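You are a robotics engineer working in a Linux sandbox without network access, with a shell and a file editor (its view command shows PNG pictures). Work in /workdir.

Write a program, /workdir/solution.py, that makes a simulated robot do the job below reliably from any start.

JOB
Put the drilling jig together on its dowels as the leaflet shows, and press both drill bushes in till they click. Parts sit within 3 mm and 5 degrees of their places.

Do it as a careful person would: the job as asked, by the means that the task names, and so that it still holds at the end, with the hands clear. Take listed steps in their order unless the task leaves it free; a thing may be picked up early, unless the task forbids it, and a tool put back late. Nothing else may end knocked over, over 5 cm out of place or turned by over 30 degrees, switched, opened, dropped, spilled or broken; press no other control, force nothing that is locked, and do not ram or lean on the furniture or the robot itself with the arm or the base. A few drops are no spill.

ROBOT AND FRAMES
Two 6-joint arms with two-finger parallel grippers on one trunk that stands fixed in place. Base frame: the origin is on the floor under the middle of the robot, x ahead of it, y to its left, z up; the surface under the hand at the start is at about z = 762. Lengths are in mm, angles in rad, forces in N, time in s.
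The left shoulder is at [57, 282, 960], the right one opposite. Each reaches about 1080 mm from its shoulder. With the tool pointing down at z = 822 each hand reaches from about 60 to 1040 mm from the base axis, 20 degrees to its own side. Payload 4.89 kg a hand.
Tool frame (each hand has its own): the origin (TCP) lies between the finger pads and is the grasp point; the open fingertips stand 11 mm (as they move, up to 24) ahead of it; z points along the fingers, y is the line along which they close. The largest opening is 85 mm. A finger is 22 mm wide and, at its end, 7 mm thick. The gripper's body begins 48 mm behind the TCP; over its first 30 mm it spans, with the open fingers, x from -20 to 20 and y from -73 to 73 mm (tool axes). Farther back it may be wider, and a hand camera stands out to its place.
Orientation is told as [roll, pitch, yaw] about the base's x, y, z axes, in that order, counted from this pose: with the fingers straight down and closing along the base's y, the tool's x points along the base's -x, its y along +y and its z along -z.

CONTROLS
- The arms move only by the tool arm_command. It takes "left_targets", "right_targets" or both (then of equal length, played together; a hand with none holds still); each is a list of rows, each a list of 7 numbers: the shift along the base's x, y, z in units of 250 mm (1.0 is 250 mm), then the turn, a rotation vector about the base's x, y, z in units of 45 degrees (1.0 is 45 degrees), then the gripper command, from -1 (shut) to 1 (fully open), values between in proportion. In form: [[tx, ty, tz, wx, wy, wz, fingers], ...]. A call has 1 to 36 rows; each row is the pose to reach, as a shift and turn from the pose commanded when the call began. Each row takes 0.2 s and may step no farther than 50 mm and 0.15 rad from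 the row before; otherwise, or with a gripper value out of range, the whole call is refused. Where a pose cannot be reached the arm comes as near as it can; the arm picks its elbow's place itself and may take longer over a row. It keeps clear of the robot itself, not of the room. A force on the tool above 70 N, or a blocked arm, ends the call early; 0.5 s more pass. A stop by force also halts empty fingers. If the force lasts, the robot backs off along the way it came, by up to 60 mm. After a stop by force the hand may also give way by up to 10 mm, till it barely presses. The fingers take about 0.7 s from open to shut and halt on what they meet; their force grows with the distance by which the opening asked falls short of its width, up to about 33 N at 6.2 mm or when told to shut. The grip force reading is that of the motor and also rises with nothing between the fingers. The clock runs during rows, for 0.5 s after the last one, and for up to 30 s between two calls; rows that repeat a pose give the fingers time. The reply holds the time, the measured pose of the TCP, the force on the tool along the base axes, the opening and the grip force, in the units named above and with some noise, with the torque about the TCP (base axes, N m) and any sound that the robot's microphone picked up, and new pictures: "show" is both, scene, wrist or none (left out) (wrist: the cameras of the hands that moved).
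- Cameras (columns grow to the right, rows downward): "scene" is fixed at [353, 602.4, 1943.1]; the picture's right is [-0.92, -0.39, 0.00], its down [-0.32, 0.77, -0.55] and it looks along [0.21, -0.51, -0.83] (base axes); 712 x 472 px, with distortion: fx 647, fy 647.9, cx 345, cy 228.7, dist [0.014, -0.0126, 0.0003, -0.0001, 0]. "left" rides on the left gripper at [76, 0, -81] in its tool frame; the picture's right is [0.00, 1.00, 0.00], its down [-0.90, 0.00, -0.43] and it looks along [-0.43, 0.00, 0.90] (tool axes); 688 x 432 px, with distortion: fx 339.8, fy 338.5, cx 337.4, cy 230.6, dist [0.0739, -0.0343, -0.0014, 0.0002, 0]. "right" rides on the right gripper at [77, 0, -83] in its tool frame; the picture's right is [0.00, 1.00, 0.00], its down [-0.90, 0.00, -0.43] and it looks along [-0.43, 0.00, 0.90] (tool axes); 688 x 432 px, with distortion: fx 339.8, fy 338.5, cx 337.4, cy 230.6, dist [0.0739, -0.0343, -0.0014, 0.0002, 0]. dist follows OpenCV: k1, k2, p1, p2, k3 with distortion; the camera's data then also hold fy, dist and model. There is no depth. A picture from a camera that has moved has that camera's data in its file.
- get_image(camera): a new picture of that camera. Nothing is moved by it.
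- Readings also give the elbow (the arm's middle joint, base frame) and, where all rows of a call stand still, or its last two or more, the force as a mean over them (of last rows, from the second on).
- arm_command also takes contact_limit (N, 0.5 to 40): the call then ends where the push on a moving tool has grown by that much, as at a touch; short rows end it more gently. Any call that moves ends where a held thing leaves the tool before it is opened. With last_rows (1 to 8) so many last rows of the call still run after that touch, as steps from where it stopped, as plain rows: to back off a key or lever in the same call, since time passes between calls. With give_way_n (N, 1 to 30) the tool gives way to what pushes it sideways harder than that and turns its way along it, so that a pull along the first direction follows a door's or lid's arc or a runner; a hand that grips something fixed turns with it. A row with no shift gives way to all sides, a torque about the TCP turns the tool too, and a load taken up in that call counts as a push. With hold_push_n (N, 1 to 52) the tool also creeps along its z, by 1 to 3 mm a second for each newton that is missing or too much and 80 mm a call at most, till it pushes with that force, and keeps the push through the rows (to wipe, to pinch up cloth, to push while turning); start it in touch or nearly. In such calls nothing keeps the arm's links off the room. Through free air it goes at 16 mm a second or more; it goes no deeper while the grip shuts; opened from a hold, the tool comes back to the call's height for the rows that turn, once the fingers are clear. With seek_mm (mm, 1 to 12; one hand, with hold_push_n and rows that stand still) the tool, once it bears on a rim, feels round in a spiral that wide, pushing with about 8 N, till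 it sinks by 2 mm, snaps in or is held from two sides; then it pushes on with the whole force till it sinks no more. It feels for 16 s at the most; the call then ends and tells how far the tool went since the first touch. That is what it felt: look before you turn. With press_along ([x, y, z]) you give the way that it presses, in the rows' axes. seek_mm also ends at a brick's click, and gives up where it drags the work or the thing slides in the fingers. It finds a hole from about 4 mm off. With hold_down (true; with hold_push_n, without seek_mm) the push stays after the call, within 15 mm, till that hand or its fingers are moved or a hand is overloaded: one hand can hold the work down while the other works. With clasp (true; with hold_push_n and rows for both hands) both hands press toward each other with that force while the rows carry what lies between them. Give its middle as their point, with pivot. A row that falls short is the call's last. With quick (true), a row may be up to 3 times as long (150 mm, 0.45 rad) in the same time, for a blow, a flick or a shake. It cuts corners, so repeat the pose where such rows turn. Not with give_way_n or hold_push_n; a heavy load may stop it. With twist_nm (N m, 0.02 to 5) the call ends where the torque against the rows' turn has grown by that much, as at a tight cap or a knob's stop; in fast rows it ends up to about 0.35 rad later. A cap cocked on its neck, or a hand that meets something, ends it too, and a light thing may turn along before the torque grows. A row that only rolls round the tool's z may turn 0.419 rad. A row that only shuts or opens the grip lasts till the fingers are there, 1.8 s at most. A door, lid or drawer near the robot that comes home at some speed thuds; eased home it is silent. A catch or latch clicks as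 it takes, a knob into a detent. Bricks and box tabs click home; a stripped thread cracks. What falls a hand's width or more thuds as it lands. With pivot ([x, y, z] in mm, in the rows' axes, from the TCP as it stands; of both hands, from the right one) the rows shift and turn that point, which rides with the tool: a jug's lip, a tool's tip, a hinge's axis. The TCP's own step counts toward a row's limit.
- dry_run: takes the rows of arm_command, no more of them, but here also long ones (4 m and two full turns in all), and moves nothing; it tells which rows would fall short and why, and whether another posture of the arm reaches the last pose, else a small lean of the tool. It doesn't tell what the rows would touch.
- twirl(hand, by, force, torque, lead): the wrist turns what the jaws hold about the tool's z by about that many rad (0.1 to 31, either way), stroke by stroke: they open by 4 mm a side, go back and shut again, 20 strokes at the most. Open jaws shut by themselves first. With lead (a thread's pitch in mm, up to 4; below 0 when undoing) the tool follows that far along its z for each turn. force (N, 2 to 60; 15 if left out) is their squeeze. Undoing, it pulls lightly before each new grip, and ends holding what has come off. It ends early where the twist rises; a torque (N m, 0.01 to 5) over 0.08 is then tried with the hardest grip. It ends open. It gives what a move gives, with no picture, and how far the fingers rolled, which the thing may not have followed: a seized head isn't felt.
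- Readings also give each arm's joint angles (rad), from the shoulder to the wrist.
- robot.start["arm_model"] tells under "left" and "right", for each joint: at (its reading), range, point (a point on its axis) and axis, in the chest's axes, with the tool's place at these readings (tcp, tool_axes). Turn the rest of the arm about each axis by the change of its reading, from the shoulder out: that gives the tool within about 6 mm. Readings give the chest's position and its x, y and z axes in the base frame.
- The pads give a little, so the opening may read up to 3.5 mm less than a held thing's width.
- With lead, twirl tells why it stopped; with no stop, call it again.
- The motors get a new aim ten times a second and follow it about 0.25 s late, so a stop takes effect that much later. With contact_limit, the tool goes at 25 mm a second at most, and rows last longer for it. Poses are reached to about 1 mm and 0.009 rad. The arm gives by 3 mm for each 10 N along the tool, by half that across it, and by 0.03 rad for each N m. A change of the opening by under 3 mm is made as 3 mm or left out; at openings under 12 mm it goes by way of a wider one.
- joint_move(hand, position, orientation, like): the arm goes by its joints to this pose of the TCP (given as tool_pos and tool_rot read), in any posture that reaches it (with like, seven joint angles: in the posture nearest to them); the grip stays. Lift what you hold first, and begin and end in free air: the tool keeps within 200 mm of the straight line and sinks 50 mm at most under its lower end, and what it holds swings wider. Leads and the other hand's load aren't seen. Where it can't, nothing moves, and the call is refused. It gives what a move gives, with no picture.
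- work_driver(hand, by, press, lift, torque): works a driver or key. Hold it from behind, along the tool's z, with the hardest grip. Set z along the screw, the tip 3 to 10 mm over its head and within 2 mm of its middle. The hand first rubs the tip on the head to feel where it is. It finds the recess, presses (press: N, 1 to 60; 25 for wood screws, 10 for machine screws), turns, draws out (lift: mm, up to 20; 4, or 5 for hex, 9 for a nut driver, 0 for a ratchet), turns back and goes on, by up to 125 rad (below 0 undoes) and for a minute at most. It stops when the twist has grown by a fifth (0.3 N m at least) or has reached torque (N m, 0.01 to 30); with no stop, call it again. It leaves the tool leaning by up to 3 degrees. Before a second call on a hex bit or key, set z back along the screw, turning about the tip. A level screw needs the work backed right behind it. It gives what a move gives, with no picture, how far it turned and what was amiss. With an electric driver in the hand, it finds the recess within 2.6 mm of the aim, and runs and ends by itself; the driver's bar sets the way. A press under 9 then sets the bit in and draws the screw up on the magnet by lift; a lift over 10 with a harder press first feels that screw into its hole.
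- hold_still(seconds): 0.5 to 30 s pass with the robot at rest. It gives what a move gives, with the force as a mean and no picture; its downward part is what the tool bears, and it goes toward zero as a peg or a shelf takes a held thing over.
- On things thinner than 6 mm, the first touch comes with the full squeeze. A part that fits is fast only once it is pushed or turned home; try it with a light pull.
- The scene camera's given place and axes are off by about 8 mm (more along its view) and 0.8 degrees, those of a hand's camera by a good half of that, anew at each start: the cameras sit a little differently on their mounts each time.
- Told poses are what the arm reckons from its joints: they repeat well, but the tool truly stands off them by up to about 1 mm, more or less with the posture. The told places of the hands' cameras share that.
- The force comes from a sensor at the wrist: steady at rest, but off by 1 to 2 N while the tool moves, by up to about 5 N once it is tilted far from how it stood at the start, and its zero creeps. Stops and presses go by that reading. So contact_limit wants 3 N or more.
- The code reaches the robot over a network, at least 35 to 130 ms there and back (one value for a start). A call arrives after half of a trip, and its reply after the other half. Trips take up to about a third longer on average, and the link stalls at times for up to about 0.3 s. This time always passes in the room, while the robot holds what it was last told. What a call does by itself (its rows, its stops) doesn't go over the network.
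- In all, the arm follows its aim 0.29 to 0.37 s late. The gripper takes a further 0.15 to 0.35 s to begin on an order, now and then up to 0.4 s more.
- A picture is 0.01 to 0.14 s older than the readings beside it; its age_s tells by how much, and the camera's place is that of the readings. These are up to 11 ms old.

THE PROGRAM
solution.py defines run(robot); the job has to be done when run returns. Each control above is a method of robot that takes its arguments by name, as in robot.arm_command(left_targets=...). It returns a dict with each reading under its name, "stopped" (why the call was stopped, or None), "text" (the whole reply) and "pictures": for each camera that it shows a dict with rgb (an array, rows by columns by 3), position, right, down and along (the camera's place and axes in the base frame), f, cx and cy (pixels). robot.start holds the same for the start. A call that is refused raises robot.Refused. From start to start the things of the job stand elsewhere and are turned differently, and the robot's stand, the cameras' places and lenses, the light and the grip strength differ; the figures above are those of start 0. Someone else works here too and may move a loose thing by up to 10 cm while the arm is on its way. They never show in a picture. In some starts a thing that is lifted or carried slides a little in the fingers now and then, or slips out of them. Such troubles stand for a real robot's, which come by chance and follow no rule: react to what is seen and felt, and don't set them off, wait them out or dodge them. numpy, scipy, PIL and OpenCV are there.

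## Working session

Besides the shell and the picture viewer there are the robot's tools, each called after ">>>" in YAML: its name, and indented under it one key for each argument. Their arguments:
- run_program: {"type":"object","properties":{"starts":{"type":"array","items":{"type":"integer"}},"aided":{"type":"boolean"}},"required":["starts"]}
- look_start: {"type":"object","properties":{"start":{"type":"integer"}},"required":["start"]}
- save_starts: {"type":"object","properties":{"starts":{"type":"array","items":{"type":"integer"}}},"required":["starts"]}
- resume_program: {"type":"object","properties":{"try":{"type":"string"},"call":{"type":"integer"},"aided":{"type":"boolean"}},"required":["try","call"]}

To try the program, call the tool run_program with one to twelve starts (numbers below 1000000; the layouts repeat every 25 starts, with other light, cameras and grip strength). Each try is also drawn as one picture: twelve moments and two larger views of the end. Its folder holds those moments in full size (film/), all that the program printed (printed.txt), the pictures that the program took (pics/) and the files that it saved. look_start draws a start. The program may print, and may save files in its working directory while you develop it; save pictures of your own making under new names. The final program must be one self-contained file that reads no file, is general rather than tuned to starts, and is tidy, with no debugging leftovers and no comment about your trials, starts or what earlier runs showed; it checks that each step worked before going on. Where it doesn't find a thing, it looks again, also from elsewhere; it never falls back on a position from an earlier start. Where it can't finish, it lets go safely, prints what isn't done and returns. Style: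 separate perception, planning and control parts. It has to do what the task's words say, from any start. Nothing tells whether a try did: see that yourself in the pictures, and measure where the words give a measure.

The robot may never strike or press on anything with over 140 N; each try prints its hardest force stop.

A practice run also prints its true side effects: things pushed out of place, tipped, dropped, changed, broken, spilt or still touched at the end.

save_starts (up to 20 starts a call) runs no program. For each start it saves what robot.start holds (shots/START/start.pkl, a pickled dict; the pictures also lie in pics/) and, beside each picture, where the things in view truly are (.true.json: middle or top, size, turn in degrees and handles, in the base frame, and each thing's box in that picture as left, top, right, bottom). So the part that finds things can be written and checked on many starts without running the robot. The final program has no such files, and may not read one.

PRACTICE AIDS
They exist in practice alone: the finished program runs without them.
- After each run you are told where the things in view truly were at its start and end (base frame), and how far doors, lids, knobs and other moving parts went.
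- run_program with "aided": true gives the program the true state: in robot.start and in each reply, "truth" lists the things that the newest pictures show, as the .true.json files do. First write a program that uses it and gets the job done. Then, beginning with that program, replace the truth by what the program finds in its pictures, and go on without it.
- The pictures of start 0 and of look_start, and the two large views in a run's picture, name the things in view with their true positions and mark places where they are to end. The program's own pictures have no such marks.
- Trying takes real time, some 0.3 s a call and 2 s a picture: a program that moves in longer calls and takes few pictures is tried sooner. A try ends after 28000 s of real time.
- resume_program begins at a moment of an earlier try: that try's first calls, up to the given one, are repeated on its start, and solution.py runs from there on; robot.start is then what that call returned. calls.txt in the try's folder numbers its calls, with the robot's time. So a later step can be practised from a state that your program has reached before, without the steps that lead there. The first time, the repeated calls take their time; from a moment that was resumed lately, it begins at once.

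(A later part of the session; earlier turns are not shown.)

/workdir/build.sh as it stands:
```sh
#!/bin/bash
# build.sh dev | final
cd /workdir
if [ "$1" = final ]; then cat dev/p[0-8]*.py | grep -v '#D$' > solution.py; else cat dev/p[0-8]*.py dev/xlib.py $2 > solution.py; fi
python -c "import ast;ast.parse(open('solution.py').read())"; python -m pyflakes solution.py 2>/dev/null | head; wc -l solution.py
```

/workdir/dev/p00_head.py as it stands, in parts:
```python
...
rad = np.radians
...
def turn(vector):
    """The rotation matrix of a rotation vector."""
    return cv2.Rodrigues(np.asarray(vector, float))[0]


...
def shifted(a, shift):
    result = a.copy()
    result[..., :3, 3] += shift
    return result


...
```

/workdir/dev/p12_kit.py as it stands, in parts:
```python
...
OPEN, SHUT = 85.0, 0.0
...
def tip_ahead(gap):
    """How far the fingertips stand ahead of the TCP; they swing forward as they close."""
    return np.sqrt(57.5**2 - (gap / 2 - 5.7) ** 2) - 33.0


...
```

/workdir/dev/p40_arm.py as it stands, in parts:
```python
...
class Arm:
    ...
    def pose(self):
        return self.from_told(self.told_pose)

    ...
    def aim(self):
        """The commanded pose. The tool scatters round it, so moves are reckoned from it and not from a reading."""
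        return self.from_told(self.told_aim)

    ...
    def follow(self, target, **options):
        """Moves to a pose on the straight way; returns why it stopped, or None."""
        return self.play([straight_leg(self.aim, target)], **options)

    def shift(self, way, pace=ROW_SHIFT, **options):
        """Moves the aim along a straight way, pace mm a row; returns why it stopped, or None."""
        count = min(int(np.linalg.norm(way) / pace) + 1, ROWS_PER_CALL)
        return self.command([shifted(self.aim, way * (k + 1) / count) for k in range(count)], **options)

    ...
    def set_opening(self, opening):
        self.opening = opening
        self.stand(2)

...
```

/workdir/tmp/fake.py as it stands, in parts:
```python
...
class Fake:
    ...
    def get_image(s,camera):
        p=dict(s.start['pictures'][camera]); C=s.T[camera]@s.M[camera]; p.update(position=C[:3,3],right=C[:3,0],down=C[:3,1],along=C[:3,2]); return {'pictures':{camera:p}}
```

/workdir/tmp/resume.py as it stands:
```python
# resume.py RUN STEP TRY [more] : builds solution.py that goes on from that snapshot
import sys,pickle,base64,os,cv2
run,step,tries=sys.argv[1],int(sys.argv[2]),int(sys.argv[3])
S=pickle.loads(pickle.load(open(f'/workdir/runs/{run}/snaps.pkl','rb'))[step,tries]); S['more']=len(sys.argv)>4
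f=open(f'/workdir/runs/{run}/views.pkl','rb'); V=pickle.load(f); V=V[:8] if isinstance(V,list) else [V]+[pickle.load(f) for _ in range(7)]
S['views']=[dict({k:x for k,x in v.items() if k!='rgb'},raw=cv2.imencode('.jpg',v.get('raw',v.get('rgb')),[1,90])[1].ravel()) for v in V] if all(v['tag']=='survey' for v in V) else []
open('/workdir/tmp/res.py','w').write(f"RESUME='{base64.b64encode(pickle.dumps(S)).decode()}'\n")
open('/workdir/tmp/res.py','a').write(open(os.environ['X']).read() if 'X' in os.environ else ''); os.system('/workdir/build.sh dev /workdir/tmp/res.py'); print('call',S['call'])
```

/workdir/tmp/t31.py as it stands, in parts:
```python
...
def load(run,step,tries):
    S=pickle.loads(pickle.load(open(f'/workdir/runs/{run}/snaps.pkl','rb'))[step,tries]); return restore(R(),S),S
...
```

```bash
cd /workdir && cat dev/p14_parts.py dev/p16_bench.py && grep -n "def plan_press" -A22 dev/p34_hold.py && ls runs | tail -15 && cat runs/035_start732216/printed.txt
```

```text
def drilled(size, holes, spacing):
    """A box with holes (x, y, diameter) through it along its z."""
    rims = [round_edge(np.array([x, y, face * size[2] / 2]), diameter, face, HOLLOW)
            for x, y, diameter in holes for face in (1, -1)]
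    return Shape([box((0, 0, 0), size)], np.vstack([box_edges(size, spacing)] + rims))


def bar_shape(length, hole):
    return drilled((length, 26, 30), [(hole, 0, 10.4), (-hole, 0, 10.4)], 3 + length / 80)


def bridge_shape():
    shape = drilled((91, 58, 12), [(32.5, 0, 10.4), (-32.5, 0, 10.4), (0, 16, 16), (0, -16, 16)], 3.5)
    off_corner = (np.abs(shape.edges[:, 0]) < 41) | (np.abs(shape.edges[:, 1]) < 24.5)
    return Shape(shape.blocks, shape.edges[off_corner])


def dowel_shape():
    rims = [round_edge(Z * height * face, diameter, face, OUTLINE, 14)
            for face in (1, -1) for height, diameter in ((28.3, 10), (30, 7))]
    for rim, normal in zip(rims, itertools.cycle((slice(6, 9), slice(9, 12)))):
        rim[:, normal] = unit(rim[:, 6:9] + rim[:, 9:12])  # both rims border on the chamfer
    return Shape([cylinder((0, 0, 0), 10, 60)], np.vstack(rims))


def bush_shape():
    rims = [round_edge(Z * 10.5, 20.9, 1, OUTLINE, 28), round_edge(Z * 0.7, 21.6, -1, OUTLINE, 24),
            round_edge(Z * -10.2, 15.2, -1, OUTLINE, 24)]
    bores = [round_edge(Z * 10.0 * face, 10, face, HOLLOW, 14) for face in (1, -1)]
    return Shape([cylinder((0, 0, 5.5), 22, 10), cylinder((0, 0, -5), 16, 11)], np.vstack(rims + bores))


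@dataclass(eq=False)
class Kind:
    """A kind of part. Its frame lies in its middle, with z up as it sits in the jig and x along it."""

    name: str
    shape: Shape
    colour: tuple = ()    # log(red / green) and log(blue / green), less those of the board
    variance: tuple = ()  # how far that colour may be off, in the same terms
    rests: tuple = ()     # the turns that bring it into each way that it can lie on a flat top
    depth: float = 0.0    # how far it sinks from its first touch with the jig till it is home
    reversible: bool = True

    @property
    def round(self):
        return self.shape.blocks[0].round

    def skin(self):
        return np.vstack([block.skin(6) for block in self.shape.blocks])

    def core(self):
        """A few points spread through its inside."""
        corners = np.array([[1, 1, 1], [1, -1, -1], [-1, 1, -1], [-1, -1, 1], [0.4, -1, 1], [-0.4, 1, 1], [0, 0, -1]])
        return np.vstack([carry(block.place, corners * block.half * (0.55 if self.round else 0.75))
                          for block in self.shape.blocks])

    def radius(self):
        return np.linalg.norm(self.skin, axis=1).max()

    def symmetries(self):
        """The turns that leave it the same."""
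        spins = np.linspace(0, 2 * np.pi, 24 if self.round else 2, endpoint=False)
        flips = (0, np.pi) if self.reversible else (0,)
        return np.array([pose(rotation=turn(X * flip) @ turn(Z * spin)) for flip in flips for spin in spins])


UPRIGHT, UPSIDE_DOWN, ON_SIDE, ON_END = np.eye(3), turn(Y * np.pi), turn(X * np.pi / 2), turn(Y * np.pi / 2)
BOX_RESTS = (UPRIGHT, ON_SIDE, ON_END)
PAD = Kind("backing pad", drilled((60, 34, 20), [], 3), (0.45, -0.29), (0.05, 0.09), BOX_RESTS, 8)
DOWEL = Kind("dowel", dowel_shape(), (0.42, -0.32), (0.1, 0.16), (UPRIGHT, ON_END), 16)
FENCE = Kind("long fence", bar_shape(240, 80), (0.64, -0.47), (0.07, 0.2), BOX_RESTS, 44)
GUIDE = Kind("short guide", bar_shape(140, 30), (-0.3, 0.67), (0.3, 0.2), BOX_RESTS, 44)
STOP = Kind("end stop", bar_shape(91, 32.5), (0.39, -1.6), (0.1, 0.55), BOX_RESTS, 44)
BRIDGE = Kind("bush bridge", bridge_shape(), (1.45, -0.35), (0.4, 0.35), BOX_RESTS, 14)
BUSH = Kind("drill bush", bush_shape(), (0.21, 0.03), (0.11, 0.15), (UPRIGHT, UPSIDE_DOWN, ON_END, turn(Y * rad(75))),
            11, reversible=False)
DRILLED = [FENCE, GUIDE, STOP, BRIDGE]  # the kinds that go onto dowels
PARTS = [*DRILLED, PAD, PAD, BUSH, BUSH, *[DOWEL] * 6]

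# The leaflet's steps, in its order: the kind of part and its place in the jig's frame.
LENGTHWISE = turn(Z * np.pi / 2)
STEPS = [*((PAD, pose(pocket + 2 * Z, LENGTHWISE)) for pocket in POCKETS),
         *((DOWEL, pose(hole + 14 * Z)) for hole in HOLES),
         (FENCE, pose((32.5, -10, 15), LENGTHWISE)), (GUIDE, pose((-32.5, 40, 15), LENGTHWISE)),
         (STOP, pose((0, 124, 15))), (BRIDGE, pose((0, 70, 36))),
         (BUSH, pose((0, 86, 41.5))), (BUSH, pose((0, 54, 41.5)))]


def nearest_equal(kind, place, near):
    """Of the poses that put a part of the kind into the same place, the one that is turned least from another."""
    equal = place @ kind.symmetries
    return equal[(equal[:, :3, :3] * near[:3, :3]).sum((1, 2)).argmax()]


@dataclass(eq=False)
class Part:
    kind: Kind
    place: np.ndarray = None  # None while it isn't known, or a hand holds it
    step: int = None          # the step of the leaflet in which it was put into the jig


class Bench:
    """What is known of the things on the bench, in the work frame: the jig's frame as it was first found."""

    def __init__(self):
        self.base = np.eye(4)
        self.parts = [Part(kind) for kind in PARTS]
        self.failed = []  # for each failed grasp: the part's middle, the tool's pose, and whether nothing was there

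    def placed(self, without=None):
        return [part for part in self.parts if part is not without and part.place is not None]

    def blocks(self, without=None):
        return ([block.moved(self.base) for block in ON_BOARD] + ROUND_BOARD
                + [block for part in self.placed(without) for block in part.kind.shape.at(part.place)])

    def edge_points(self, without=None):
        """Points along the edges of the known things."""
        floors = [rectangle_edges(pocket - 8 * Z, (34.8, 60.8), HOLLOW, 3) for pocket in POCKETS]
        slots = [round_edge(slot * (1, 1, 0) - 4 * Z, 12, 1, HOLLOW) for slot in DOWEL_SLOTS]
        return np.vstack([carry(self.base, edges[:, :3]) for edges in (BASE.edges, *floors, *slots)]
                         + [carry(part.place, part.kind.shape.edges[:, :3]) for part in self.placed(without)]
                         + [block.skin(3) if block.round else carry(block.place, box_edges(2 * block.half, 3)[:, :3])
                            for block in self.blocks(without)])

    def terrain(self, without=None):
        return Terrain(self.blocks(without))

    def goal(self, step):
        return self.base @ STEPS[step][1]

    def loose(self, kind=None):
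        """The parts, or those of one kind, that aren't in the jig yet."""
        return [part for part in self.parts if part.step is None and kind in (None, part.kind)]

    def known(self, kind=None):
        """Those of the loose parts whose place is known."""
        return [part for part in self.loose(kind) if part.place is not None]

    def missing(self):
        return [part for part in self.parts if part.place is None]

    def failures_at(self, place):
        return sum(np.linalg.norm(middle - place[:3, 3]) < 8 for middle, _, _ in self.failed)

    def proved_empty(self, place):
        """Whether the fingers have closed on nothing at a place, and more than once."""
        return sum(empty and np.linalg.norm(middle - place[:3, 3]) < 8 for middle, _, empty in self.failed) > 1

    def open_steps(self):
        return sorted(set(range(len(STEPS))) - {part.step for part in self.parts})

    def jig(self):
        """The shape of the base with all that has been put onto it."""
        shape = BASE
        for part in self.parts:
            if part.step is not None:
                shape = shape.joined(part.kind.shape, inverse(self.base) @ part.place)
        return shape

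    def entry(self, step):
        """The goal of a step, moved to where the dowels' tops or the bridge's holes that take the part truly are."""
        kind, goal = STEPS[step][0], self.goal(step)
        fitted = [(part, self.goal(part.step)) for part in self.parts if part.step is not None]
        for part, due in fitted:
            if kind is BUSH and part.kind is BRIDGE:
                return nearest_equal(BRIDGE, part.place, due) @ inverse(due) @ goal
        tops = np.array([[carry(place, 30 * Z) for place in (nearest_equal(DOWEL, part.place, due), due)]
                         for part, due in fitted
                         if part.kind is DOWEL and kind.shape.at(goal)[0].distance(due[:3, 3] + 18 * Z) < 3])
        return steered(goal, tops[:, 1], tops[:, 0]) if len(tops) == 2 else goal

    def free_slots(self, kind):
        """The poses in which a part of the kind can stand in a rack."""
        slots = [self.base @ pose(slot) for slot in {DOWEL: DOWEL_SLOTS, BUSH: BUSH_SLOTS}.get(kind, [])]
        return [slot for slot in slots if self.has_room(kind, slot)]

    def next_seats(self, kind):
        """The poses in which a part of the kind can stand at the next step's place, be it home or not."""
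        return [shifted(self.goal(step), Z * rise) for step in self.open_steps()[:1] if STEPS[step][0] is kind
                for rise in np.arange(0, kind.depth, 3)]

    def has_room(self, kind, place):
        """Whether a part could be there without being inside another loose one, or one of its kind."""
        inside = carry(place, kind.core)
        return all(block.distance(inside).min() > 0
                   for other in self.placed() for block in other.kind.shape.at(other.place)
                   if other.step is None or other.kind is kind)

    def seated(self, step):
        """The part that stands in a step's place and only needs to be pressed home; None if there's none."""
        kind, goal = STEPS[step][0], self.goal(step)
        for part in self.known(kind):
            off = offset(nearest_equal(kind, goal, part.place), part.place)
            if kind is DOWEL:  # it may lean in its hole
                off[:2] -= np.cross(off[3:], Z)[:2] * (off[2] + 14)
            if np.hypot(*off[:2]) < 3.5 and abs(off[2]) < kind.depth - 1 and np.linalg.norm(off[3:]) < rad(16):
                return part
        return None

    def move_base(self, base):
        """Takes a new pose of the base; what lies on the board has gone along with it."""
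        change = base @ inverse(self.base)
        for part in self.placed():
            if ON_BOARD[0].moved(self.base).distance(part.place[:3, 3] * (1, 1, 0) + BOARD_LEVEL * Z) < 1:
                part.place = change @ part.place
        self.base = base
222:def plan_press(terrain, kinematics, point, near, way=np.zeros(3)):
223-    """A tool pose, as upright as can be and near to the given one, in which the shut fingertips touch a point.
224-
225-    The hand has room to go the given way from there. None if there's no such pose.
226-    """
227-    tips = hand_points(0)[0]
228-    outward = unit((point - kinematics.shoulder) * (1, 1, 0))
229-    tools = []
230-    for tilt, yaw in itertools.product((0, 6, 12, 18, 25, 32), range(0, 360, 15)):
231-        axes = turn(np.cross(outward, Z) * rad(tilt)) @ tool_axes(rad(yaw))
232-        heights = tips @ axes[2]
233-        tools.append(pose(point - axes @ tips[heights < heights.min() + 0.6].mean(0), axes))
234-    tools = np.array(tools)
235-    turns = np.linalg.norm(turn_of(tools[:, :3, :3] @ near[:3, :3].T), axis=1)
236-    costs = (np.arccos(np.clip(-tools[:, 2, 2], -1, 1)) / 0.3) ** 2 + 0.3 * turns
237-    for there in (tools, shifted(tools, way)):
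238-        fits = hand_fits(terrain, shifted(there, 3 * Z), SHUT)
239-        costs += np.where(fits, reach_costs(terrain, kinematics, there, 30) / 2, np.inf)
240-    return tools[costs.argmin()] if costs.min() < np.inf else None
241-
242-
243-def plan_drag(bench, reaches, part):
244-    """The hand, its pose on a part's top and the shift that draw the part into the open; None if there are none."""
034_start688909
034_start699911
034_start710014
035_start721115
035_start732216
035_start743318
035_start754420
035_start765521
035_start776622
035_start787723
035_start798803
035_start809912
035_start820024
036_start732216
037_start732216
Step 4: the dowel slipped out of the fingers.
Step 10: the short guide slipped out of the fingers.
Step 11: the end stop slipped out of the fingers.
Step 13: no click was heard as the drill bush was pressed.
Step 13: the drill bush isn't home.
Step 13: no click was heard as the drill bush was pressed.
Step 13: the drill bush isn't home.
Step 13: the drill bush isn't where it was.
Step 13: the drill bush can't be brought to its place.
The jig is put together.
```

```bash
cd /workdir && ./build.sh dev && sed -n 415,470p runs/035_start732216/calls.txt | cut -c1-200
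```

```text
2454 solution.py
415 778.1 s arm_command
416 779.6 s arm_command
417 780.5 s arm_command
418 784.5 s arm_command
419 785.4 s arm_command
420 786.5 s arm_command
421 788.9 s arm_command
422 790.4 s arm_command
423 792.0 s arm_command
424 794.9 s arm_command
425 795.8 s arm_command
426 797.5 s arm_command
427 798.5 s arm_command
428 799.9 s arm_command
429 801.0 s arm_command
430 803.3 s arm_command
431 804.4 s arm_command
432 805.5 s arm_command
433 806.6 s arm_command
434 807.7 s arm_command
435 808.8 s arm_command
436 809.9 s arm_command
437 811.2 s arm_command
438 812.7 s arm_command
439 814.0 s arm_command
440 815.9 s arm_command
441 817.6 s arm_command
442 818.7 s arm_command
443 819.8 s arm_command
444 820.9 s arm_command
445 822.0 s arm_command
446 823.1 s arm_command
447 824.2 s arm_command
448 825.4 s arm_command
449 826.5 s arm_command
450 827.6 s arm_command
451 828.7 s arm_command
452 829.8 s arm_command
453 831.1 s arm_command
454 832.2 s arm_command
455 833.3 s arm_command
456 834.4 s arm_command
457 835.5 s arm_command
458 836.6 s arm_command
459 837.7 s arm_command
460 838.8 s arm_command
461 839.9 s arm_command
462 841.0 s arm_command
463 842.2 s arm_command
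464 843.5 s arm_command
465 844.6 s arm_command
466 845.7 s arm_command
467 846.8 s arm_command
468 847.9 s arm_command
469 849.0 s arm_command
470 850.1 s arm_command
```

>>> run_program:
  starts: [732216]

```text
start 732216: the program ran to its end; ended at 849 s after 447 calls; force stops 0; side effects: none; picture: runs/038_start732216/film.png
truly, at the start (base frame, mm): backing pad middle [701.0, -313.0, 784.0], turned -63.0 degrees; backing pad middle [778.0, -315.0, 784.0], turned -90.0 degrees; long dowel middle [660.0, 210.0, 804.0], turned -90.0 degrees; long dowel middle [660.0, 168.0, 804.0], turned -90.0 degrees; long dowel middle [660.0, 126.0, 804.0], turned -90.0 degrees; long dowel middle [715.0, 210.0, 804.0], turned -90.0 degrees; long dowel middle [715.0, 168.0, 804.0], turned -90.0 degrees; long dowel middle [715.0, 126.0, 804.0], turned -90.0 degrees; long fence middle [865.0, -50.0, 789.0], turned -90.0 degrees; short guide middle [791.0, 199.0, 789.0], turned -127.0 degrees; end stop middle [611.0, -109.0, 789.0], turned -106.0 degrees; bush bridge middle [868.0, -351.0, 780.0], turned 26.0 degrees; drill bush middle [685.0, -423.0, 772.0], turned -55.0 degrees; drill bush middle [799.0, -156.0, 784.0], turned -151.0 degrees; drill bit middle [850.0, 381.0, 826.0], turned -90.0 degrees; jig base middle [715.0, -70.0, 786.0], turned -90.0 degrees
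truly, at the end (base frame, mm): backing pad middle [715.0, 0.0, 800.0], turned -90.0 degrees; backing pad middle [715.0, -155.0, 800.0], turned -90.0 degrees; long dowel middle [683.0, 54.0, 812.0], turned -105.0 degrees; long dowel middle [682.0, 0.0, 812.0], turned -31.0 degrees; long dowel middle [683.0, -60.0, 812.0], turned -120.0 degrees; long dowel middle [748.0, 54.0, 812.0], turned -60.0 degrees; long dowel middle [748.0, 0.0, 812.0], turned -33.0 degrees; long fence middle [748.0, -80.0, 813.0], turned -90.0 degrees; short guide middle [683.0, -31.0, 813.0], turned 91.0 degrees; end stop middle [715.0, 54.0, 813.0], turned 0.0 degrees; bush bridge middle [715.0, 1.0, 834.0], turned 90.0 degrees; drill bush middle [715.0, -15.0, 840.0], turned -46.0 degrees; drill bush middle [715.0, 17.0, 840.0], turned -129.0 degrees
truly, parts that move: extraction switch turns from 0 (shut) to 90 (open) degrees: 0 at the start, 0 to 0 on the way, 0 at the end; top bench drawer slides from 0 (shut) to 400 (open) mm: 0 at the start, 0 to 0 on the way, 0 at the end; drill power switch turns from 0 (shut) to 90 (open) degrees: 0 at the start, 0 to 0 on the way, 0 at the end
Step 13: the drill bush slipped out of the fingers.
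Step 14: the drill bush slipped out of the fingers.
The jig is put together.
```

```bash
cd /workdir && ls runs | tail -4 && ls runs/038_start732216 && md5sum solution.py tmp/final_v3.py && diff -rq dev dev_bak8; sed -n '/STEP 12 try 0/,$p' runs/038_start732216/log.txt | grep -v '      push' | cut -c1-200
```

```text
035_start820024
036_start732216
037_start732216
038_start732216
calls.txt
film
film.png
log.txt
pics
printed.txt
snaps.pkl
solution.py
views.pkl
9a3a582193d578abe16ec4c2b4d9a825  solution.py
a82388226fe2a3e0293a8189b340f546  tmp/final_v3.py
STEP 12 try 0 t 644 call 341
  take drill bush right lean 7 skew 0 w 22 cost 0.6 sup 0.66 merit 0.72 [-0.0 -0.2 -0.1  0.0  0.1 -0.0] at [ 85.0 -86.0 -14.0] 
   gap 21.6 F [-0.8  0.0  0.6] off [ 0.3 -0.1 -0.2  0.0 -0.0 -0.2]
TROUBLE the drill bush slipped out of the fingers
STEP 12 try 1 t 655 call 347
   jig sup 0.74 n 948 [-0.3  0.1  0.3  0.0  0.0  0.1]
  spot drill bush 0.8 [ 84.0 -86.0 -14.0] [-0.0 -0.0  1.0]
  take drill bush right lean 0 skew 0 w 22 cost 0.6 sup 0.73 merit 0.78 [ 0.3  0.0  0.0 -0.0 -0.0  0.0] at [ 84.0 -86.0 -14.0] 
   gap 22.0 F [-0.3 -1.1  0.5] off [ 0.1 -0.1  0.5  0.1 -0.2  0.1]
   held sup 0.79 n 122 [-0.1  0.0 -0.0  0.1]   home True lean 0
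   jig sup 0.73 n 1046 [ 0.0  0.0 -0.2  0.0 -0.0 -0.2]
   aligned [-0.4  0.1 15.4 -0.1 -0.1  0.1]
   down h 1.4 [-0.1 -0.0] F [-1.7 -1.5  7.9]  
   more h 0.1 [0.3 0.3] F [-0.4 -0.7  0.9]  
   press 8 h 1.3 [-0.1  0.3] F [-1.1  0.1  1.8] LIM 
   press 55 h 0.2 [-0.1  0.4] clicks 1 
   jig sup 0.72 n 639 [ 0.2  0.2 -0.1  0.0 -0.0 -0.1]
   check 0.78 n 57 [ 0.2  0.3  0.0 -0.4 -0.6  0.0] 
STEP 13 try 0 t 711 call 383
  take drill bush right lean 60 skew 0 w 22 cost 8.4 sup 0.58 merit 0.46 [ 0.8  0.4  0.0  0.0 -0.1 -0.2] at [ -31.0 -352.0  -26.0] 
   gap 20.8 F [-1.3 -2.5  3.4] off [ 0.7 -0.4 -1.1  0.0  0.3  0.1]
TROUBLE the drill bush slipped out of the fingers
STEP 13 try 1 t 736 call 389
   jig sup 0.94 n 26 [-0.0 -0.2 -0.0  0.0  0.0 -0.0]
  spot drill bush 0.66 [ -10.0 -368.0  -26.0] [-0.9  0.5  0.2]
  take drill bush right lean 35 skew 0 w 22 cost 4.3 sup 0.61 merit 0.65 [ 0.2 -0.2 -0.5 -1.7  0.3 -0.3] at [ -10.0 -368.0  -26.0] 
   gap 21.6 F [-0.4  0.0  2.2] off [-0.1 -0.1 -0.2 -0.1 -0.2 -0.1]
   held sup 0.57 n 104 [-0.2  0.0  0.0  0.1]   home False lean 45
   set at [-239.8 -280.2  -25.4] [-0.0  0.0  1.0] [-0.1  1.7  1.4] 
STEP 13 try 2 t 784 call 408
  take drill bush right lean 0 skew 0 w 22 cost 0.7 sup 0.62 merit 0.65 [-0.1 -0.3 -0.0 -0.0 -0.1  0.0] at [-240.0 -280.0  -25.0] 
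   gap 21.6 F [-0.7 -0.5  0.8] off [ 0.1 -0.0  0.3 -0.1  0.1  0.0]
   held sup 0.76 n 120 [-0.2  0.1 -0.2  0.4]   home True lean 0
   jig sup 0.80 n 868 [ 0.2  0.2  0.2 -0.0 -0.0  0.1]
   aligned [-0.2 -0.5 15.4 -0.3  0.0 -0.3]
   down h 1.7 [-0.1 -0.1] F [-1.3 -0.3  2.1] LIM 
   more h 0.2 [0.0 0.1] F [-0.9 -0.3  1.6]  
   press 8 h 1.4 [-0.1  0.3] F [-1.0 -0.6  1.5] LIM 
   press 55 h 0.2 [0.1 0.0] clicks 1 
   jig sup 0.78 n 536 [ 0.1  0.1  0.0 -0.0 -0.0 -0.1]
   check 0.87 n 58 [ 0.4  0.5  0.1  1.1 -0.8  0.0] 
   jig sup 0.71 n 2306 [-0.2 -0.3  0.0  0.0  0.0 -0.1]
   final 8 0.83 n 173 [ 0.0 -0.2 -0.1]
   final 9 0.86 n 147 [-0.6 -0.5 -0.3]
   final 10 0.86 n 162 [ 0.3 -0.8  0.3]
   final 11 0.89 n 265 [ 0.6  0.3 -0.2]
   final 0 0.81 n 182 [-0.0  0.4 -0.3]
   final 1 0.66 n 39 [-0.6 -0.1 -0.0]
   final 12 0.75 n 176 [0.7 0.5 0.0]
   final 13 0.77 n 178 [1.0 0.5 0.1]
   final 5 0.97 n 63 [ 0.3 -0.4  0.0]
   final 4 0.78 n 53 [ 0.1 -0.3  0.1]
   final 3 0.92 n 27 [-0.0  0.0  0.0]
   final 6 0.75 n 29 [ 0.0 -0.2 -0.0]
   final 2 0.86 n 62 [0.2 0.0 0.1]
   final 7 0.77 n 44 [0.2 0.1 0.0]
END 849.4
MEM 472
```

```bash
cd /workdir && for r in 036 037; do echo == $r; ls runs/${r}_start732216; cat runs/${r}_start732216/printed.txt | cut -c1-220 | head -40; done; grep -n "def fit_held" -B2 -A32 dev/p26_find.py; grep -n "def find_seated" -A28 dev/p26_find.py; grep -n "def find_wedged" -A24 dev/p26_find.py
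```

```text
== 036
calls.txt
film
film.png
pics
printed.txt
solution.py
['time_s: 803.3', 'right_tool_pos: [715.0, 15.6, 874.3]', 'right_tool_rot: [0.004, -0.018, 0.534]', 'right_contact_force: [-0.3, -0.1, 1.1]', 'right_moment: [0.13, -0.09, 0.01]', 'right_finger_gap: 21.2', 'right_gripper_
[{'name': 'bush bridge', 'centre': [715.0, -1.0, 834.0], 'size': [58.0, 91.0, 12.0], 'yaw': 90.0, 'tilt': 0, 'foot_top_z': [828.0, 840.0]}, {'name': 'drill bush', 'centre': [715.0, 15.0, 850.0], 'size': [22.0, 21.0, 21.0
{'right_tool_pos': [715.0, 15.6, 874.3], 'right_tool_rot': [0.004, -0.018, 0.534], 'right_contact_force': [-0.3, -0.1, 1.1], 'right_moment': [0.13, -0.09, 0.01], 'right_finger_gap': 21.2, 'right_gripper_force': 38.2, 'ri
== 037
calls.txt
film
film.png
pics
printed.txt
solution.py
['time_s: 809.9', 'right_tool_pos: [716.3, 15.9, 868.4]', 'right_tool_rot: [0.005, -0.025, 0.533]', 'right_contact_force: [2.7, 2.6, 22.5]', 'right_moment: [0.13, -0.17, -0.01]', 'right_finger_gap: 20.8', 'right_gripper_
[{'name': 'bush bridge', 'centre': [714.0, -2.0, 834.0], 'size': [58.0, 91.0, 12.0], 'yaw': 92.0, 'tilt': 0, 'foot_top_z': [828.0, 840.0]}, {'name': 'drill bush', 'centre': [685.0, -423.0, 772.0], 'size': [22.0, 21.0, 21
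{'right_tool_pos': [716.3, 15.9, 868.4], 'right_tool_rot': [0.005, -0.025, 0.533], 'right_contact_force': [2.7, 2.6, 22.5], 'right_moment': [0.13, -0.17, -0.01], 'right_finger_gap': 20.8, 'right_gripper_force': 38.2, 'ri
230-
231-
232:def fit_held(views, kind, held, sinking):
233-    """Where a part is in the tool's frame. It may have turned between the pads since it was held so, and slid down.
234-
235-    sinking is the way down, in the tool's frame, as the part was taken up.
236-    """
237-    ways = unit(np.array([sinking, -views[0].tool[2, :3]]) * (1, 0, 1))
238-    views = [view.in_tool_frame() for view in views]
239-    stayed = fit_shape(views, kind.shape, Belief(held, (0.5, 0.15, 0.8, 0.003, 0.015, 0.003)))
240-    shaken = fit_shape(views, kind.shape, Belief(held, (1.2, 0.15, 1.2, 0.003, 0.015 if kind.round else 0.035, 0.003)))
241-    stayed = shaken if shaken.support > stayed.support + 0.05 else stayed
242-    if stayed.support > 0.8:
243-        return stayed
244-    slides = np.array([way * length + np.cross(way, Y) * aside for way in ways
245-                       for length in np.arange(0, 21, 1.25) for aside in (-1.5, 0, 1.5)])
246-    pivot = pose(Z * (tip_ahead(views[0].gap) - 8))
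247-    turned = [pivot @ pose(rotation=turn(Y * angle)) @ inverse(pivot) @ held for angle in np.linspace(-0.5, 0.5, 29)]
248-    places = np.concatenate([shifted(np.repeat([a], len(slides), 0), slides) for a in turned])
249-    cores = carry_all(places, kind.core)
250-    moved = np.linalg.norm(cores - carry(held, kind.core), axis=2).mean(1)
251-    score = share(edge_votes, views, kind, places, 12) - moved / 400
252-    fits = []
253-    for _ in range(6):
254-        best = score.argmax()
255-        belief = Belief(places[best], (1, 0.15, 1.2, 0.003, 0.025, 0.003))
256-        fits.append(fit_shape(views, kind.shape, belief, (4, 2.5, 2)))
257-        score[np.linalg.norm(cores - cores[best], axis=2).max(1) < 3] = 0
258-
259-    def weight(fit):
260-        shown = min(1, fit.count / (0.9 * stayed.count + 1))
261-        return fit.support * shown - 0.4 * np.linalg.norm(offset(held, fit.place)[3:])
262-
263-    slid = max(fits, key=weight)
264-    return slid if weight(slid) > stayed.support + 0.1 else stayed
185:def find_seated(views, bench, part):
186-    """Sightings of the part in the racks and in the jig. A rack sets its place, so there its edges count for more."""
187-    others = bench.blocks(part)
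188-    racked = [sighting(views, part.kind, slot, others, 1.0, level=True) for slot in bench.free_slots(part.kind)]
189-    return ([Sighting(seen.place, seen.support, (seen.support + seen.merit) / 2) for seen in racked]
190-            + [sighting(views, part.kind, seat, others, 1.5) for seat in bench.next_seats(part.kind)])
191-
192-
193-def find_resting(views, bench, part, middle, reach, margin):
194-    """Sightings of the part within reach of a point, and no nearer than a margin to what stands round the board."""
195-    others = bench.blocks(part)
196-    return [sighting(views, part.kind, place, others)
197-            for place in promising_places(views, bench, part, middle, reach, margin)]
198-
199-
200-def find_wedged(views, bench, part, middle):
201-    """The best sighting of a round part near a point, at whatever slant it may be caught between things."""
202-    kind, terrain, others = part.kind, bench.terrain(part), bench.blocks(part)
203-    shifts = np.array(list(itertools.product(np.arange(-4.5, 5, 1.5), np.arange(-4.5, 5, 1.5), [0])))
204-    ranked = []
205-    for tilt in np.arange(1, 8) * np.pi / 8:
206-        for yaw in np.linspace(0, 2 * np.pi, int(16 * np.sin(tilt)), endpoint=False):
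207-            places = shifted(np.repeat([pose(middle, turn(Z * yaw) @ turn(Y * tilt))], len(shifts), 0), shifts)
208-            places = shifted(places, -terrain.room(places, kind.skin, 0)[:, None] * Z)
209-            score = share(edge_votes, views, kind, places, 25) * share(colour_votes, views, kind, places, 2)
210-            ranked.append((score.max(), places[score.argmax()]))
211-    ranked.sort(key=lambda scored: -scored[0])
212-    best = max((sighting(views, kind, place, others) for _, place in ranked[:30]), key=lambda seen: seen.merit)
213-    return sighting(views, kind, best.place, others)
200:def find_wedged(views, bench, part, middle):
201-    """The best sighting of a round part near a point, at whatever slant it may be caught between things."""
202-    kind, terrain, others = part.kind, bench.terrain(part), bench.blocks(part)
203-    shifts = np.array(list(itertools.product(np.arange(-4.5, 5, 1.5), np.arange(-4.5, 5, 1.5), [0])))
204-    ranked = []
205-    for tilt in np.arange(1, 8) * np.pi / 8:
206-        for yaw in np.linspace(0, 2 * np.pi, int(16 * np.sin(tilt)), endpoint=False):
207-            places = shifted(np.repeat([pose(middle, turn(Z * yaw) @ turn(Y * tilt))], len(shifts), 0), shifts)
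208-            places = shifted(places, -terrain.room(places, kind.skin, 0)[:, None] * Z)
209-            score = share(edge_votes, views, kind, places, 25) * share(colour_votes, views, kind, places, 2)
210-            ranked.append((score.max(), places[score.argmax()]))
211-    ranked.sort(key=lambda scored: -scored[0])
212-    best = max((sighting(views, kind, place, others) for _, place in ranked[:30]), key=lambda seen: seen.merit)
213-    return sighting(views, kind, best.place, others)
214-
215-
216-def fit_jig(views, bench, others):
217-    """The jig's fit, near to where it was or else wherever it has been moved."""
218-    jig = Kind("jig", bench.jig())
219-    fit = fit_shape(views, jig.shape, Belief(bench.base, (0.6, 0.6, 0.2, 0.0005, 0.0005, 0.003)), (6, 3, 2), others)
220-    if fit.support > 0.55 or fit.count < 100:
221-        return fit
222-    shifts = np.array(list(itertools.product(np.arange(-110, 111, 4), np.arange(-110, 111, 4), [0])))
223-    turned = [nudged(bench.base, np.r_[0, 0, 0, Z * rad(yaw)]) for yaw in range(-20, 21, 2)]
224-    places = np.concatenate([shifted(np.repeat([a], len(shifts), 0), shifts) for a in turned])
```

```bash
cd /workdir && cat runs/037_start732216/solution.py | head -60; cat dev/p34_hold.py
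```

```text
def run(robot):
    print([l for l in robot.start.get("text","").splitlines() if not l.startswith(("left","chest"))])
    r=robot.get_image(camera="right")
    print([t for t in r["truth"] if "bush" in t["name"]])
    print({k:v for k,v in robot.start.items() if k.startswith("right_") and "joint" not in k})


# ======================================================================================
# Planning: how to hold a part, and where to set it down if one grasp won't do
# ======================================================================================

LEEWAY = 9.0      # how much wider than a part the fingers open
STAND_OFF = 50.0  # how far back from a grasp the hand takes its last look
STOP_COST = 2.0   # of setting a part down and taking it up anew, in the terms of all costs below
PINCH_COST = 8.0  # of a grasp with the very ends of the pads: the last resort for a small part that lies in a corner


@dataclass
class Grasps:
    """Ways to hold a part: the tool's poses in its frame, the gaps of the fingers, and what speaks against each."""

    tools: np.ndarray
    widths: np.ndarray
    costs: np.ndarray


def grasp_cost(kind, tool, width):
    """Grows as the pads' contact gets small or far from the part's middle; infinite if the part is in the way."""
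    body, back, tip = kind.shape.blocks[0], inverse(tool), tip_ahead(width)
    half = np.array([3.2, 3.2, body.half[2]]) if kind.round else body.half
    middle = carry(back, body.place[:3, 3])
    patch = np.stack(np.broadcast_arrays(np.arange(-10.5, 11)[:, None], middle[1], tip - 0.5 - np.arange(24)), -1)
    patch = patch[(np.abs(carry(inverse(body.place) @ tool, patch)) < half).all(-1)]
    area = len(patch) * (3 if kind.round else 1)
    skin = carry(back, kind.skin)
    if (area < (30 if kind.round else 100) or (skin[np.abs(skin[:, 0]) < 24, 2] < tip - 52).any()
            or min(block.distance(skin).min() for block in HAND_BODY) < 8):
        return np.inf
    return 70 / min(area, 380) + (np.linalg.norm(patch.mean(0) - middle) / 32) ** 2 + PINCH_COST * (area < 100)


@functools.cache
def grasps_of(kind):
    """The grasps of a kind, less those that its symmetries give."""
    body, found = kind.shape.blocks[0], []
    for axis in (1, 2) if kind.round else np.flatnonzero(body.half < 32):
        closing, width = np.eye(3)[axis], np.ptp(kind.skin[:, axis]).round()
        short, long = sorted({0, 1, 2} - {axis}, key=lambda i: i if kind.round else body.half[i])
        anchors = np.array([0, 0.3, -0.3, 0.6, -0.6]) * max(body.half[long], 12)
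        angles = [0] if kind.round and axis == 2 else range(0, 180 if kind.reversible else 360, 15)
        for angle, anchor, depth in itertools.product(angles, anchors, range(-5, 14, 2)):
            approach = turn(closing * rad(angle)) @ np.eye(3)[short]
            middle = body.place[:3, 3] * (1 - closing) + anchor * np.eye(3)[long]
            tool = pose(middle + (depth - tip_ahead(width)) * approach, frame(approach, np.cross(closing, approach)))
            found.append((tool, width, grasp_cost(kind, tool, width)))
    return Grasps(*map(np.array, zip(*(grasp for grasp in found if grasp[2] < 8 + PINCH_COST * kind.round))))


def backed(tools, distance):
    return tools @ pose(-Z * distance)


def room_costs(terrain, tools, width, opening):
    """Infinite where the hand can't come in, close and open; above 0 where that is tight."""
    fits = np.ones(len(tools), bool)
    for gap, distance in ((width, 0), (opening, 0), (opening, 20), (opening, STAND_OFF)):
        fits[fits] = hand_fits(terrain, backed(tools[fits], distance), gap)
    costs = np.where(fits, 0.0, np.inf)
    costs[fits] += 0.1 * ~hand_fits(terrain, tools[fits], width, 1.5)
    costs[fits] += 0.3 * ~hand_fits(terrain, tools[fits], opening, 3)
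    return costs


def reach_costs(terrain, kinematics, tools, rise):
    """Infinite where the arm can't get to the pose, back from it and up; above 0 near its limits."""
    joints = kinematics.joints(tools)
    fits, slack = arm_fits(terrain, kinematics, joints), kinematics.slack(joints)
    for away in (backed(tools, STAND_OFF), shifted(tools, Z * rise)):
        slack[fits] = np.minimum(slack[fits], kinematics.slack(kinematics.joints(away[fits])))
    return np.where(fits & (slack > 0.03), 0.04 / np.maximum(slack, 0.03) + 0.02 * joints[:, 5] ** 2, np.inf)


@dataclass
class Holds:
    """For each arm and grasp, the best way to hold a part at one place."""

    costs: np.ndarray   # arms x grasps
    tools: np.ndarray   # the tool's poses
    places: np.ndarray  # the part's poses, turned by the symmetry that goes with the grasp

    def best(self, further):
        """The indices of arm and grasp for which these costs and further ones are least, and their sum."""
        total = self.costs + further
        return np.unravel_index(total.argmin(), total.shape), total.min()


def holds_at(terrain, reaches, kind, grasps, place, easy_lean=rad(60), rise=40.0, skew=0.0):
    """How the arms can hold a part at a place. With a skew, the fingers come in tipped and turn it as they close."""
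    places = place @ kind.symmetries
    tips = np.array([pose(Z * tip_ahead(width)) for width in grasps.widths])
    tools = places[:, None] @ (grasps.tools @ tips @ pose(rotation=turn(X * skew)) @ np.linalg.inv(tips))
    lean = np.arccos(np.clip(-tools[..., 2, 2], -1, 1))
    tip = np.arcsin(np.clip(np.abs(tools[..., 2, 1]), 0, 1))
    by_girth = kind.round & (np.abs(grasps.tools[:, 2, 1]) < 0.5)
    usable = (lean < rad(66)) & (tip < np.where(by_girth, rad(12), rad(40)))
    costs = np.full((len(reaches), *lean.shape), np.inf)
    for k, kinematics in enumerate(reaches):
        costs[k, usable] = reach_costs(terrain, kinematics, tools[usable], rise)
    for width in np.unique(grasps.widths):
        some = np.isfinite(costs).any(0) & (grasps.widths == width)
        costs[:, some] += room_costs(terrain, tools[some], width, opening_for(width, skew))
    costs += (lean / easy_lean) ** 2 + tip**2 + 10 * abs(skew)
    best = costs.argmin(1)
    return Holds(costs.min(1), tools[best, np.arange(len(tips))], places[best])


def opening_for(width, skew=0.0):
    return min(width + LEEWAY + 30 * abs(skew), OPEN)


def resting_stops(terrain, base, kind):
    """Poses on free spots of the board and the bench in which a part can be set down, each with its cost."""
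    spots = np.array(list(itertools.product(range(-240, 160, 20), range(-280, 300, 20), [0.0])))
    spots[:, 2] = terrain.height(spots)
    room = sum(terrain.height(spots, margin) < spots[:, 2] + 1 for margin in (25, 40, 55, 70, 90, 115))
    room = room + 0.5 * (terrain.height(spots, 150) < 0) - np.abs(np.abs(spots[:, 1]) - 140) / 1000
    inside = ON_BOARD[0].moved(base).distance(spots * (0.9, 1, 0) + (BOARD_LEVEL - 6) * Z) < -5.9
    stops = []
    for level, side in itertools.product((BOARD_LEVEL, BENCH_LEVEL), (1, -1)):
        some = (np.abs(spots[:, 2] - level) < 1) & (spots[:, 1] * side >= 0) & (inside | (level == BENCH_LEVEL))
        spot = spots[np.argmax(np.where(some, room, -1))]
        for rest in kind.rests[:3]:
            heights = kind.skin @ rest[2]
            crowded = terrain.height(spot, np.ptp(heights)) > 0
            cost = STOP_COST + 0.2 * (level == BENCH_LEVEL) + np.ptp(heights) / 120 * (1 + crowded)
            standing = kind.round and abs(rest[2, 2]) > 0.99
            for yaw in [0] if standing else range(0, 180 if kind.reversible else 360, 30):
                place = pose(spot - Z * heights.min(), turn(Z * rad(yaw)) @ rest)
                under = carry(place, kind.skin)
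                if terrain.height(under).min() > spot[2] - 1 and terrain.height(under, 15).max() < spot[2] + 1:
                    stops.append((place, cost))
    return stops


@dataclass
class Move:
    """One hand's hold on a part, to take it up or to put it down."""

    hand: int
    tool: np.ndarray
    place: np.ndarray
    width: float
    cost: float
    skew: float = 0.0
    home: bool = False  # whether the place is the part's place in the jig


class Route:
    """Plans a loose part's way into the jig, with stops on the bench where it has to change hands or grasps."""

    def __init__(self, bench, reaches, part, step):
        self.reaches, self.part, self.base, self.goal = reaches, part, bench.base, bench.goal(step)
        self.terrain, self.grasps = bench.terrain(part), grasps_of(part.kind)
        self.failed = [tool for _, tool, _ in bench.failed]
        self.direct = self.at_goal(reaches, self.grasps).costs

    def holds(self, reaches, grasps, place, **options):
        return holds_at(self.terrain, reaches, self.part.kind, grasps, place, **options)

    def at_goal(self, reaches, grasps, short=0.0):
        place = shifted(self.goal, Z * short)
        return self.holds(reaches, grasps, place, easy_lean=rad(24), rise=self.part.kind.depth + 25)

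    def stops(self):
        """The possible stops, each with the cost of the way on from it, and the costs of going on by each grasp."""
        stops = resting_stops(self.terrain, self.base, self.part.kind)
        holds = [self.holds(self.reaches, self.grasps, place).costs for place, _ in stops]
        onward, rest = self.direct, []
        for _ in range(3):
            rest = [cost + (hold + self.grasps.costs + onward).min() for (_, cost), hold in zip(stops, holds)]
            onward = np.min([self.direct] + [hold + cost for hold, cost in zip(holds, rest)], axis=0)
        return [(place, cost) for (place, _), cost in zip(stops, rest) if cost < np.inf], onward

    def taking(self, by_stops):
        """The best move to take the part up; its cost is that of the whole way."""
        moves = []
        for skew in (0, 0.2, -0.2, 0.4, -0.4) if by_stops and not self.part.kind.round else (0,):
            holds = self.holds(self.reaches, self.grasps, self.part.place, skew=skew)
            for tool in self.failed:
                holds.costs += 1.5 * (np.abs(holds.tools - tool)[..., :3, :] < (0.2, 0.2, 0.2, 12)).all((-1, -2))
            best, cost = holds.best(self.grasps.costs + (self.stops[1] if by_stops else self.direct))
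            moves.append(Move(best[0], holds.tools[best], holds.places[best], self.grasps.widths[best[1]], cost, skew))
        return min(moves, key=lambda move: move.cost)

    def putting(self, hand, held, width, bias):
        """The moves by which a hand that holds the part as given can put it down, the best first.

        The bias is added to the cost of going straight to the jig.
        """
        reach, grasp = self.reaches[hand:hand + 1], Grasps(inverse(held)[None], np.array([width]), np.zeros(1))

        def move(holds, cost, home=False):
            return Move(hand, holds.tools[0, 0], holds.places[0, 0], width, holds.costs[0, 0] + cost, home=home)

        home = min((move(self.at_goal(reach, grasp, short), short / 10 + bias, home=True) for short in (0, 2, 4)),
                   key=lambda move: move.cost)
        first = home.cost < STOP_COST + self.direct.min()
        if first:
            yield home
        others = [move(self.holds(reach, grasp, place), cost) for place, cost in self.stops[0]] + [home] * (not first)
        yield from sorted((move for move in others if move.cost < np.inf), key=lambda move: move.cost)


def plan_step(bench, reaches, parts, step):
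    """The route and the first move of whichever of the parts is best put in at a step."""
    def best(some, by_stops):
        routes = (Route(bench, reaches, part, step) for part in some)
        return min(((route, route.taking(by_stops)) for route in routes), key=lambda plan: plan[1].cost)

    direct = best(parts, by_stops=False)
    if direct[1].cost < 2 * STOP_COST + 0.5:
        return direct
    return min(direct, best(parts[:2], by_stops=True), key=lambda plan: plan[1].cost)


def plan_press(terrain, kinematics, point, near, way=np.zeros(3)):
    """A tool pose, as upright as can be and near to the given one, in which the shut fingertips touch a point.

    The hand has room to go the given way from there. None if there's no such pose.
    """
    tips = hand_points(0)[0]
    outward = unit((point - kinematics.shoulder) * (1, 1, 0))
    tools = []
    for tilt, yaw in itertools.product((0, 6, 12, 18, 25, 32), range(0, 360, 15)):
        axes = turn(np.cross(outward, Z) * rad(tilt)) @ tool_axes(rad(yaw))
        heights = tips @ axes[2]
        tools.append(pose(point - axes @ tips[heights < heights.min() + 0.6].mean(0), axes))
    tools = np.array(tools)
    turns = np.linalg.norm(turn_of(tools[:, :3, :3] @ near[:3, :3].T), axis=1)
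    costs = (np.arccos(np.clip(-tools[:, 2, 2], -1, 1)) / 0.3) ** 2 + 0.3 * turns
    for there in (tools, shifted(tools, way)):
        fits = hand_fits(terrain, shifted(there, 3 * Z), SHUT)
        costs += np.where(fits, reach_costs(terrain, kinematics, there, 30) / 2, np.inf)
    return tools[costs.argmin()] if costs.min() < np.inf else None


def plan_drag(bench, reaches, part):
    """The hand, its pose on a part's top and the shift that draw the part into the open; None if there are none."""
    terrain, skin, middle = bench.terrain(part), part.kind.skin, part.place[:3, 3]
    sunk = min(terrain.room(part.place[None], skin, 0)[0], 0) - 1
    top = middle + Z * (100 - min(block.entry(middle + 100 * Z, -Z) for block in part.kind.shape.at(part.place)))

    def cost(way):
        places = np.array([shifted(part.place, way * share) for share in np.linspace(0.2, 1, 5)])
        if terrain.room(places, skin, 0).min() < sunk:
            return np.inf
        clear = sum(terrain.room(places[-1:], skin, margin)[0] > sunk for margin in (4, 8, 12, 17, 23, 30, 40))
        return np.linalg.norm(way) / 40 - clear + (terrain.height(middle) - terrain.height(middle + way)) / 6

    ways = [length * turn(Z * rad(angle))[0] for angle in range(0, 360, 30) for length in (20, 35, 50)]
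    hands = sorted(range(len(reaches)), key=lambda hand: np.linalg.norm(reaches[hand].shoulder - middle))
    for way, hand in itertools.product(sorted((way for way in ways if cost(way) < np.inf), key=cost)[:8], hands):
        tool = plan_press(terrain, reaches[hand], top, reaches[hand].parked(), way)
        if tool is not None:
            return hand, tool, way
    return None
```

```bash
cd /workdir && for f in runs/*/log.txt; do awk -v f=$f '/^STEP/{s=$2} s>=12 && /SEEK/{print f, prev; print "      ", $0} {prev=$0}' $f; done | cut -c1-200 | tail -30; python - <<'E'
import pickle,numpy as np
np.set_printoptions(precision=2,suppress=True)
S=pickle.load(open('/workdir/runs/038_start732216/snaps.pkl','rb')); print(list(S))
s=pickle.loads(S[12,0]); print(s['base'], s['busy'], s['call'])
for p,st in s['parts']: print(st, None if p is None else p[:3,3])
E
grep -n "TROUBLE\|STEP" runs/038_start732216/log.txt | head -40; sed -n 395,414p runs/035_start732216/calls.txt | tr '\n' ';'; ls runs/035_start732216/pics | tail -50 | tr '\n' ' '
```

```text
runs/011_start13/log.txt    down h 10.6 [0.2 0.2] F [-0.4 -1.1  1.2] LIM TRUE[-1.8  0.1 10.6] T0
          SEEK h 0.2 [1.7 2.2] F [-0.5 -1.8  2.7] went [1.4, 1.8, -10.3] it sank and bears again, or is held from two sides TRUE[0.2 2.1 1.6] T1
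runs/015_start30/log.txt    down h 9.8 [0.1 0.3] F [-0.7 -0.4  0.3] LIM TRUE[0.5 0.3 9.6] T0
          SEEK h 0.8 [1.2 0.6] F [-3.3 -0.4  6.8] went [1.0, 1.2, 0.0] TRUE[1.5 0.3 1.6] T0
runs/015_start33/log.txt    down h 9.4 [0.2 0.4] F [-0.5  0.3  0.7] hardest press of base, trunk or arm so far: 70 N stops so far: 1 LIM TRUE[-0.4 -2.0 10.4] T3
          SEEK h -1.1 [ 0.4 -0.4] F [-1.5 -0.1  2.7] went [-0.3, -1.5, -10.2] hardest press of base, trunk or arm so far: 70 N stops so far: 1 it sank and bears again, or is held from two sides TRUE[-
runs/015_start41/log.txt    down h 9.7 [ 0.4 -0.4] F [0.0 0.2 0.5] LIM TRUE[0.5 1.3 9.5] T1
          SEEK h 1.0 [0.7 0.4] F [-3.7 -2.9  9.3] went [0.3, 0.9, -0.3] TRUE[0.5 1.3 0.5] T1
runs/016_start48/log.txt    down h 10.7 [0.2 0.2] F [ 0.3 -0.6  0.7] LIM TRUE[-1.3 -0.6 10.6] T4
          SEEK h 0.9 [1.6 1.6] F [ 0.2 -0.8  2.2] went [1.0, 1.2, -10.1] it sank and bears again, or is held from two sides TRUE[-0.3 -0.6  1.6] T1
runs/026_start104/log.txt    down h 10.0 [0.2 0.5] F [-1.3 -0.9  1.1] LIM 
          SEEK h 1.4 [0.5 1.0] F [-2.7 -4.6  8.0] went [0.5, 1.0, 0.1] 
[(0, 0), (1, 0), (2, 0), (3, 0), (4, 0), (5, 0), (6, 0), (7, 0), (8, 0), (9, 0), (10, 0), (11, 0), (12, 0), (12, 1), (13, 0), (13, 1), (13, 2)]
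[[ 1.   -0.    0.   -0.02]
 [ 0.    1.    0.    0.06]
 [ 0.    0.    1.   -0.24]
 [ 0.    0.    0.    1.  ]] [1] 341
8 [ 32.37 -10.14  14.74]
9 [-32.08  39.3   14.64]
10 [  0.36 123.49  14.72]
11 [ 0.28 70.46 35.72]
0 [  0.08 -85.09   1.7 ]
1 [ 0.02 70.08  1.73]
None [ 84.77 -86.03 -13.57]
None [ -30.78 -352.43  -26.32]
5 [-32.27   9.71  13.77]
4 [ 32.42 123.88  13.76]
3 [32.42 70.22 13.77]
6 [-32.57  69.89  13.75]
2 [ 32.83 -89.89  13.77]
7 [-32.37 124.02  13.77]
17:STEP 0 try 0 t 111 call 51
27:STEP 1 try 0 t 158 call 74
43:STEP 2 try 0 t 198 call 100
53:STEP 3 try 0 t 244 call 121
63:STEP 4 try 0 t 292 call 144
73:STEP 5 try 0 t 335 call 166
83:STEP 6 try 0 t 377 call 188
93:STEP 7 try 0 t 416 call 210
114:STEP 8 try 0 t 462 call 241
125:STEP 9 try 0 t 507 call 265
136:STEP 10 try 0 t 554 call 289
147:STEP 11 try 0 t 595 call 312
159:STEP 12 try 0 t 644 call 341
162:TROUBLE the drill bush slipped out of the fingers
163:STEP 12 try 1 t 655 call 347
186:STEP 13 try 0 t 711 call 383
189:TROUBLE the drill bush slipped out of the fingers
190:STEP 13 try 1 t 736 call 389
197:STEP 13 try 2 t 784 call 408
395 745.4 s arm_command;396 746.3 s arm_command;397 747.5 s arm_command;398 749.8 s arm_command;399 752.1 s arm_command;400 753.9 s arm_command;401 757.7 s arm_command;402 758.6 s arm_command;403 760.3 s arm_command;404 761.2 s arm_command;405 762.6 s arm_command;406 763.7 s arm_command;407 766.0 s arm_command;408 768.1 s arm_command;409 769.4 s arm_command;410 770.7 s arm_command;411 772.0 s arm_command;412 773.9 s arm_command;413 775.6 s arm_command;414 777.0 s arm_command;692_right.json 692_right.png 694_right.json 694_right.png 697_right.json 697_right.png 699_right.json 699_right.png 702_right.json 702_right.png 704_right.json 704_right.png 709_right.json 709_right.png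 712_right.json 712_right.png 714_right.json 714_right.png 716_right.json 716_right.png 718_right.json 718_right.png 720_right.json 720_right.png 722_right.json 722_right.png 725_left.json 725_left.png 727_left.json 727_left.png 729_left.json 729_left.png 731_left.json 731_left.png 743_left.json 743_left.png 746_right.json 746_right.png 752_right.json 752_right.png 754_right.json 754_right.png 777_right.json 777_right.png 779_right.json 779_right.png 781_right.json 781_right.png 783_right.json 783_right.png 
```

```bash
cd /workdir && cat > tmp/x2.py <<'E'
_restore=restore
def tell(job,tag):
    r=job.robot.get_image(camera='right')
    log(tag,[(t['name'],t['centre'],t['tilt'],t['yaw']) for t in r['truth'] if 'bush' in t['name'] and t['centre'][2]>820], 'gap',job.arms[1].gap,'F',job.arms[1].force)
def restore(robot,S):
    job=_restore(robot,S)
    job.troubled=False; job.busy=[job.arms[1]]
    for a in job.arms: a.told_aim=a.told_pose
    arm=job.arms[1]; arm.opening=arm.gap
    job.bench.parts[6].place=None
    def do_step(step):
        goal=job.bench.goal(12); tell(job,'begin')
        log('tool',arm.pose[:3,3],arm.pose[:3,1])
        axes=arm.aim[:3,:3]
        for yaw in (90,0,90):
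            arm.opening=46
            tool=pose(goal[:3,3]+Z*(0.5+8+tip_ahead(22)),turn(Z*rad(yaw))@axes)
            arm.follow(shifted(tool,Z*30))
            log('met',arm.follow(tool,contact_limit=6))
            arm.set_opening(SHUT); tell(job,f'shut {yaw}')
            arm.set_opening(46)
            arm.shift(Z*30); tell(job,f'open {yaw}')
    job.do_step=do_step
    return job
E
X=tmp/x2.py python tmp/resume.py 038_start732216 12 0
```

```text
2479 solution.py
call 341
```

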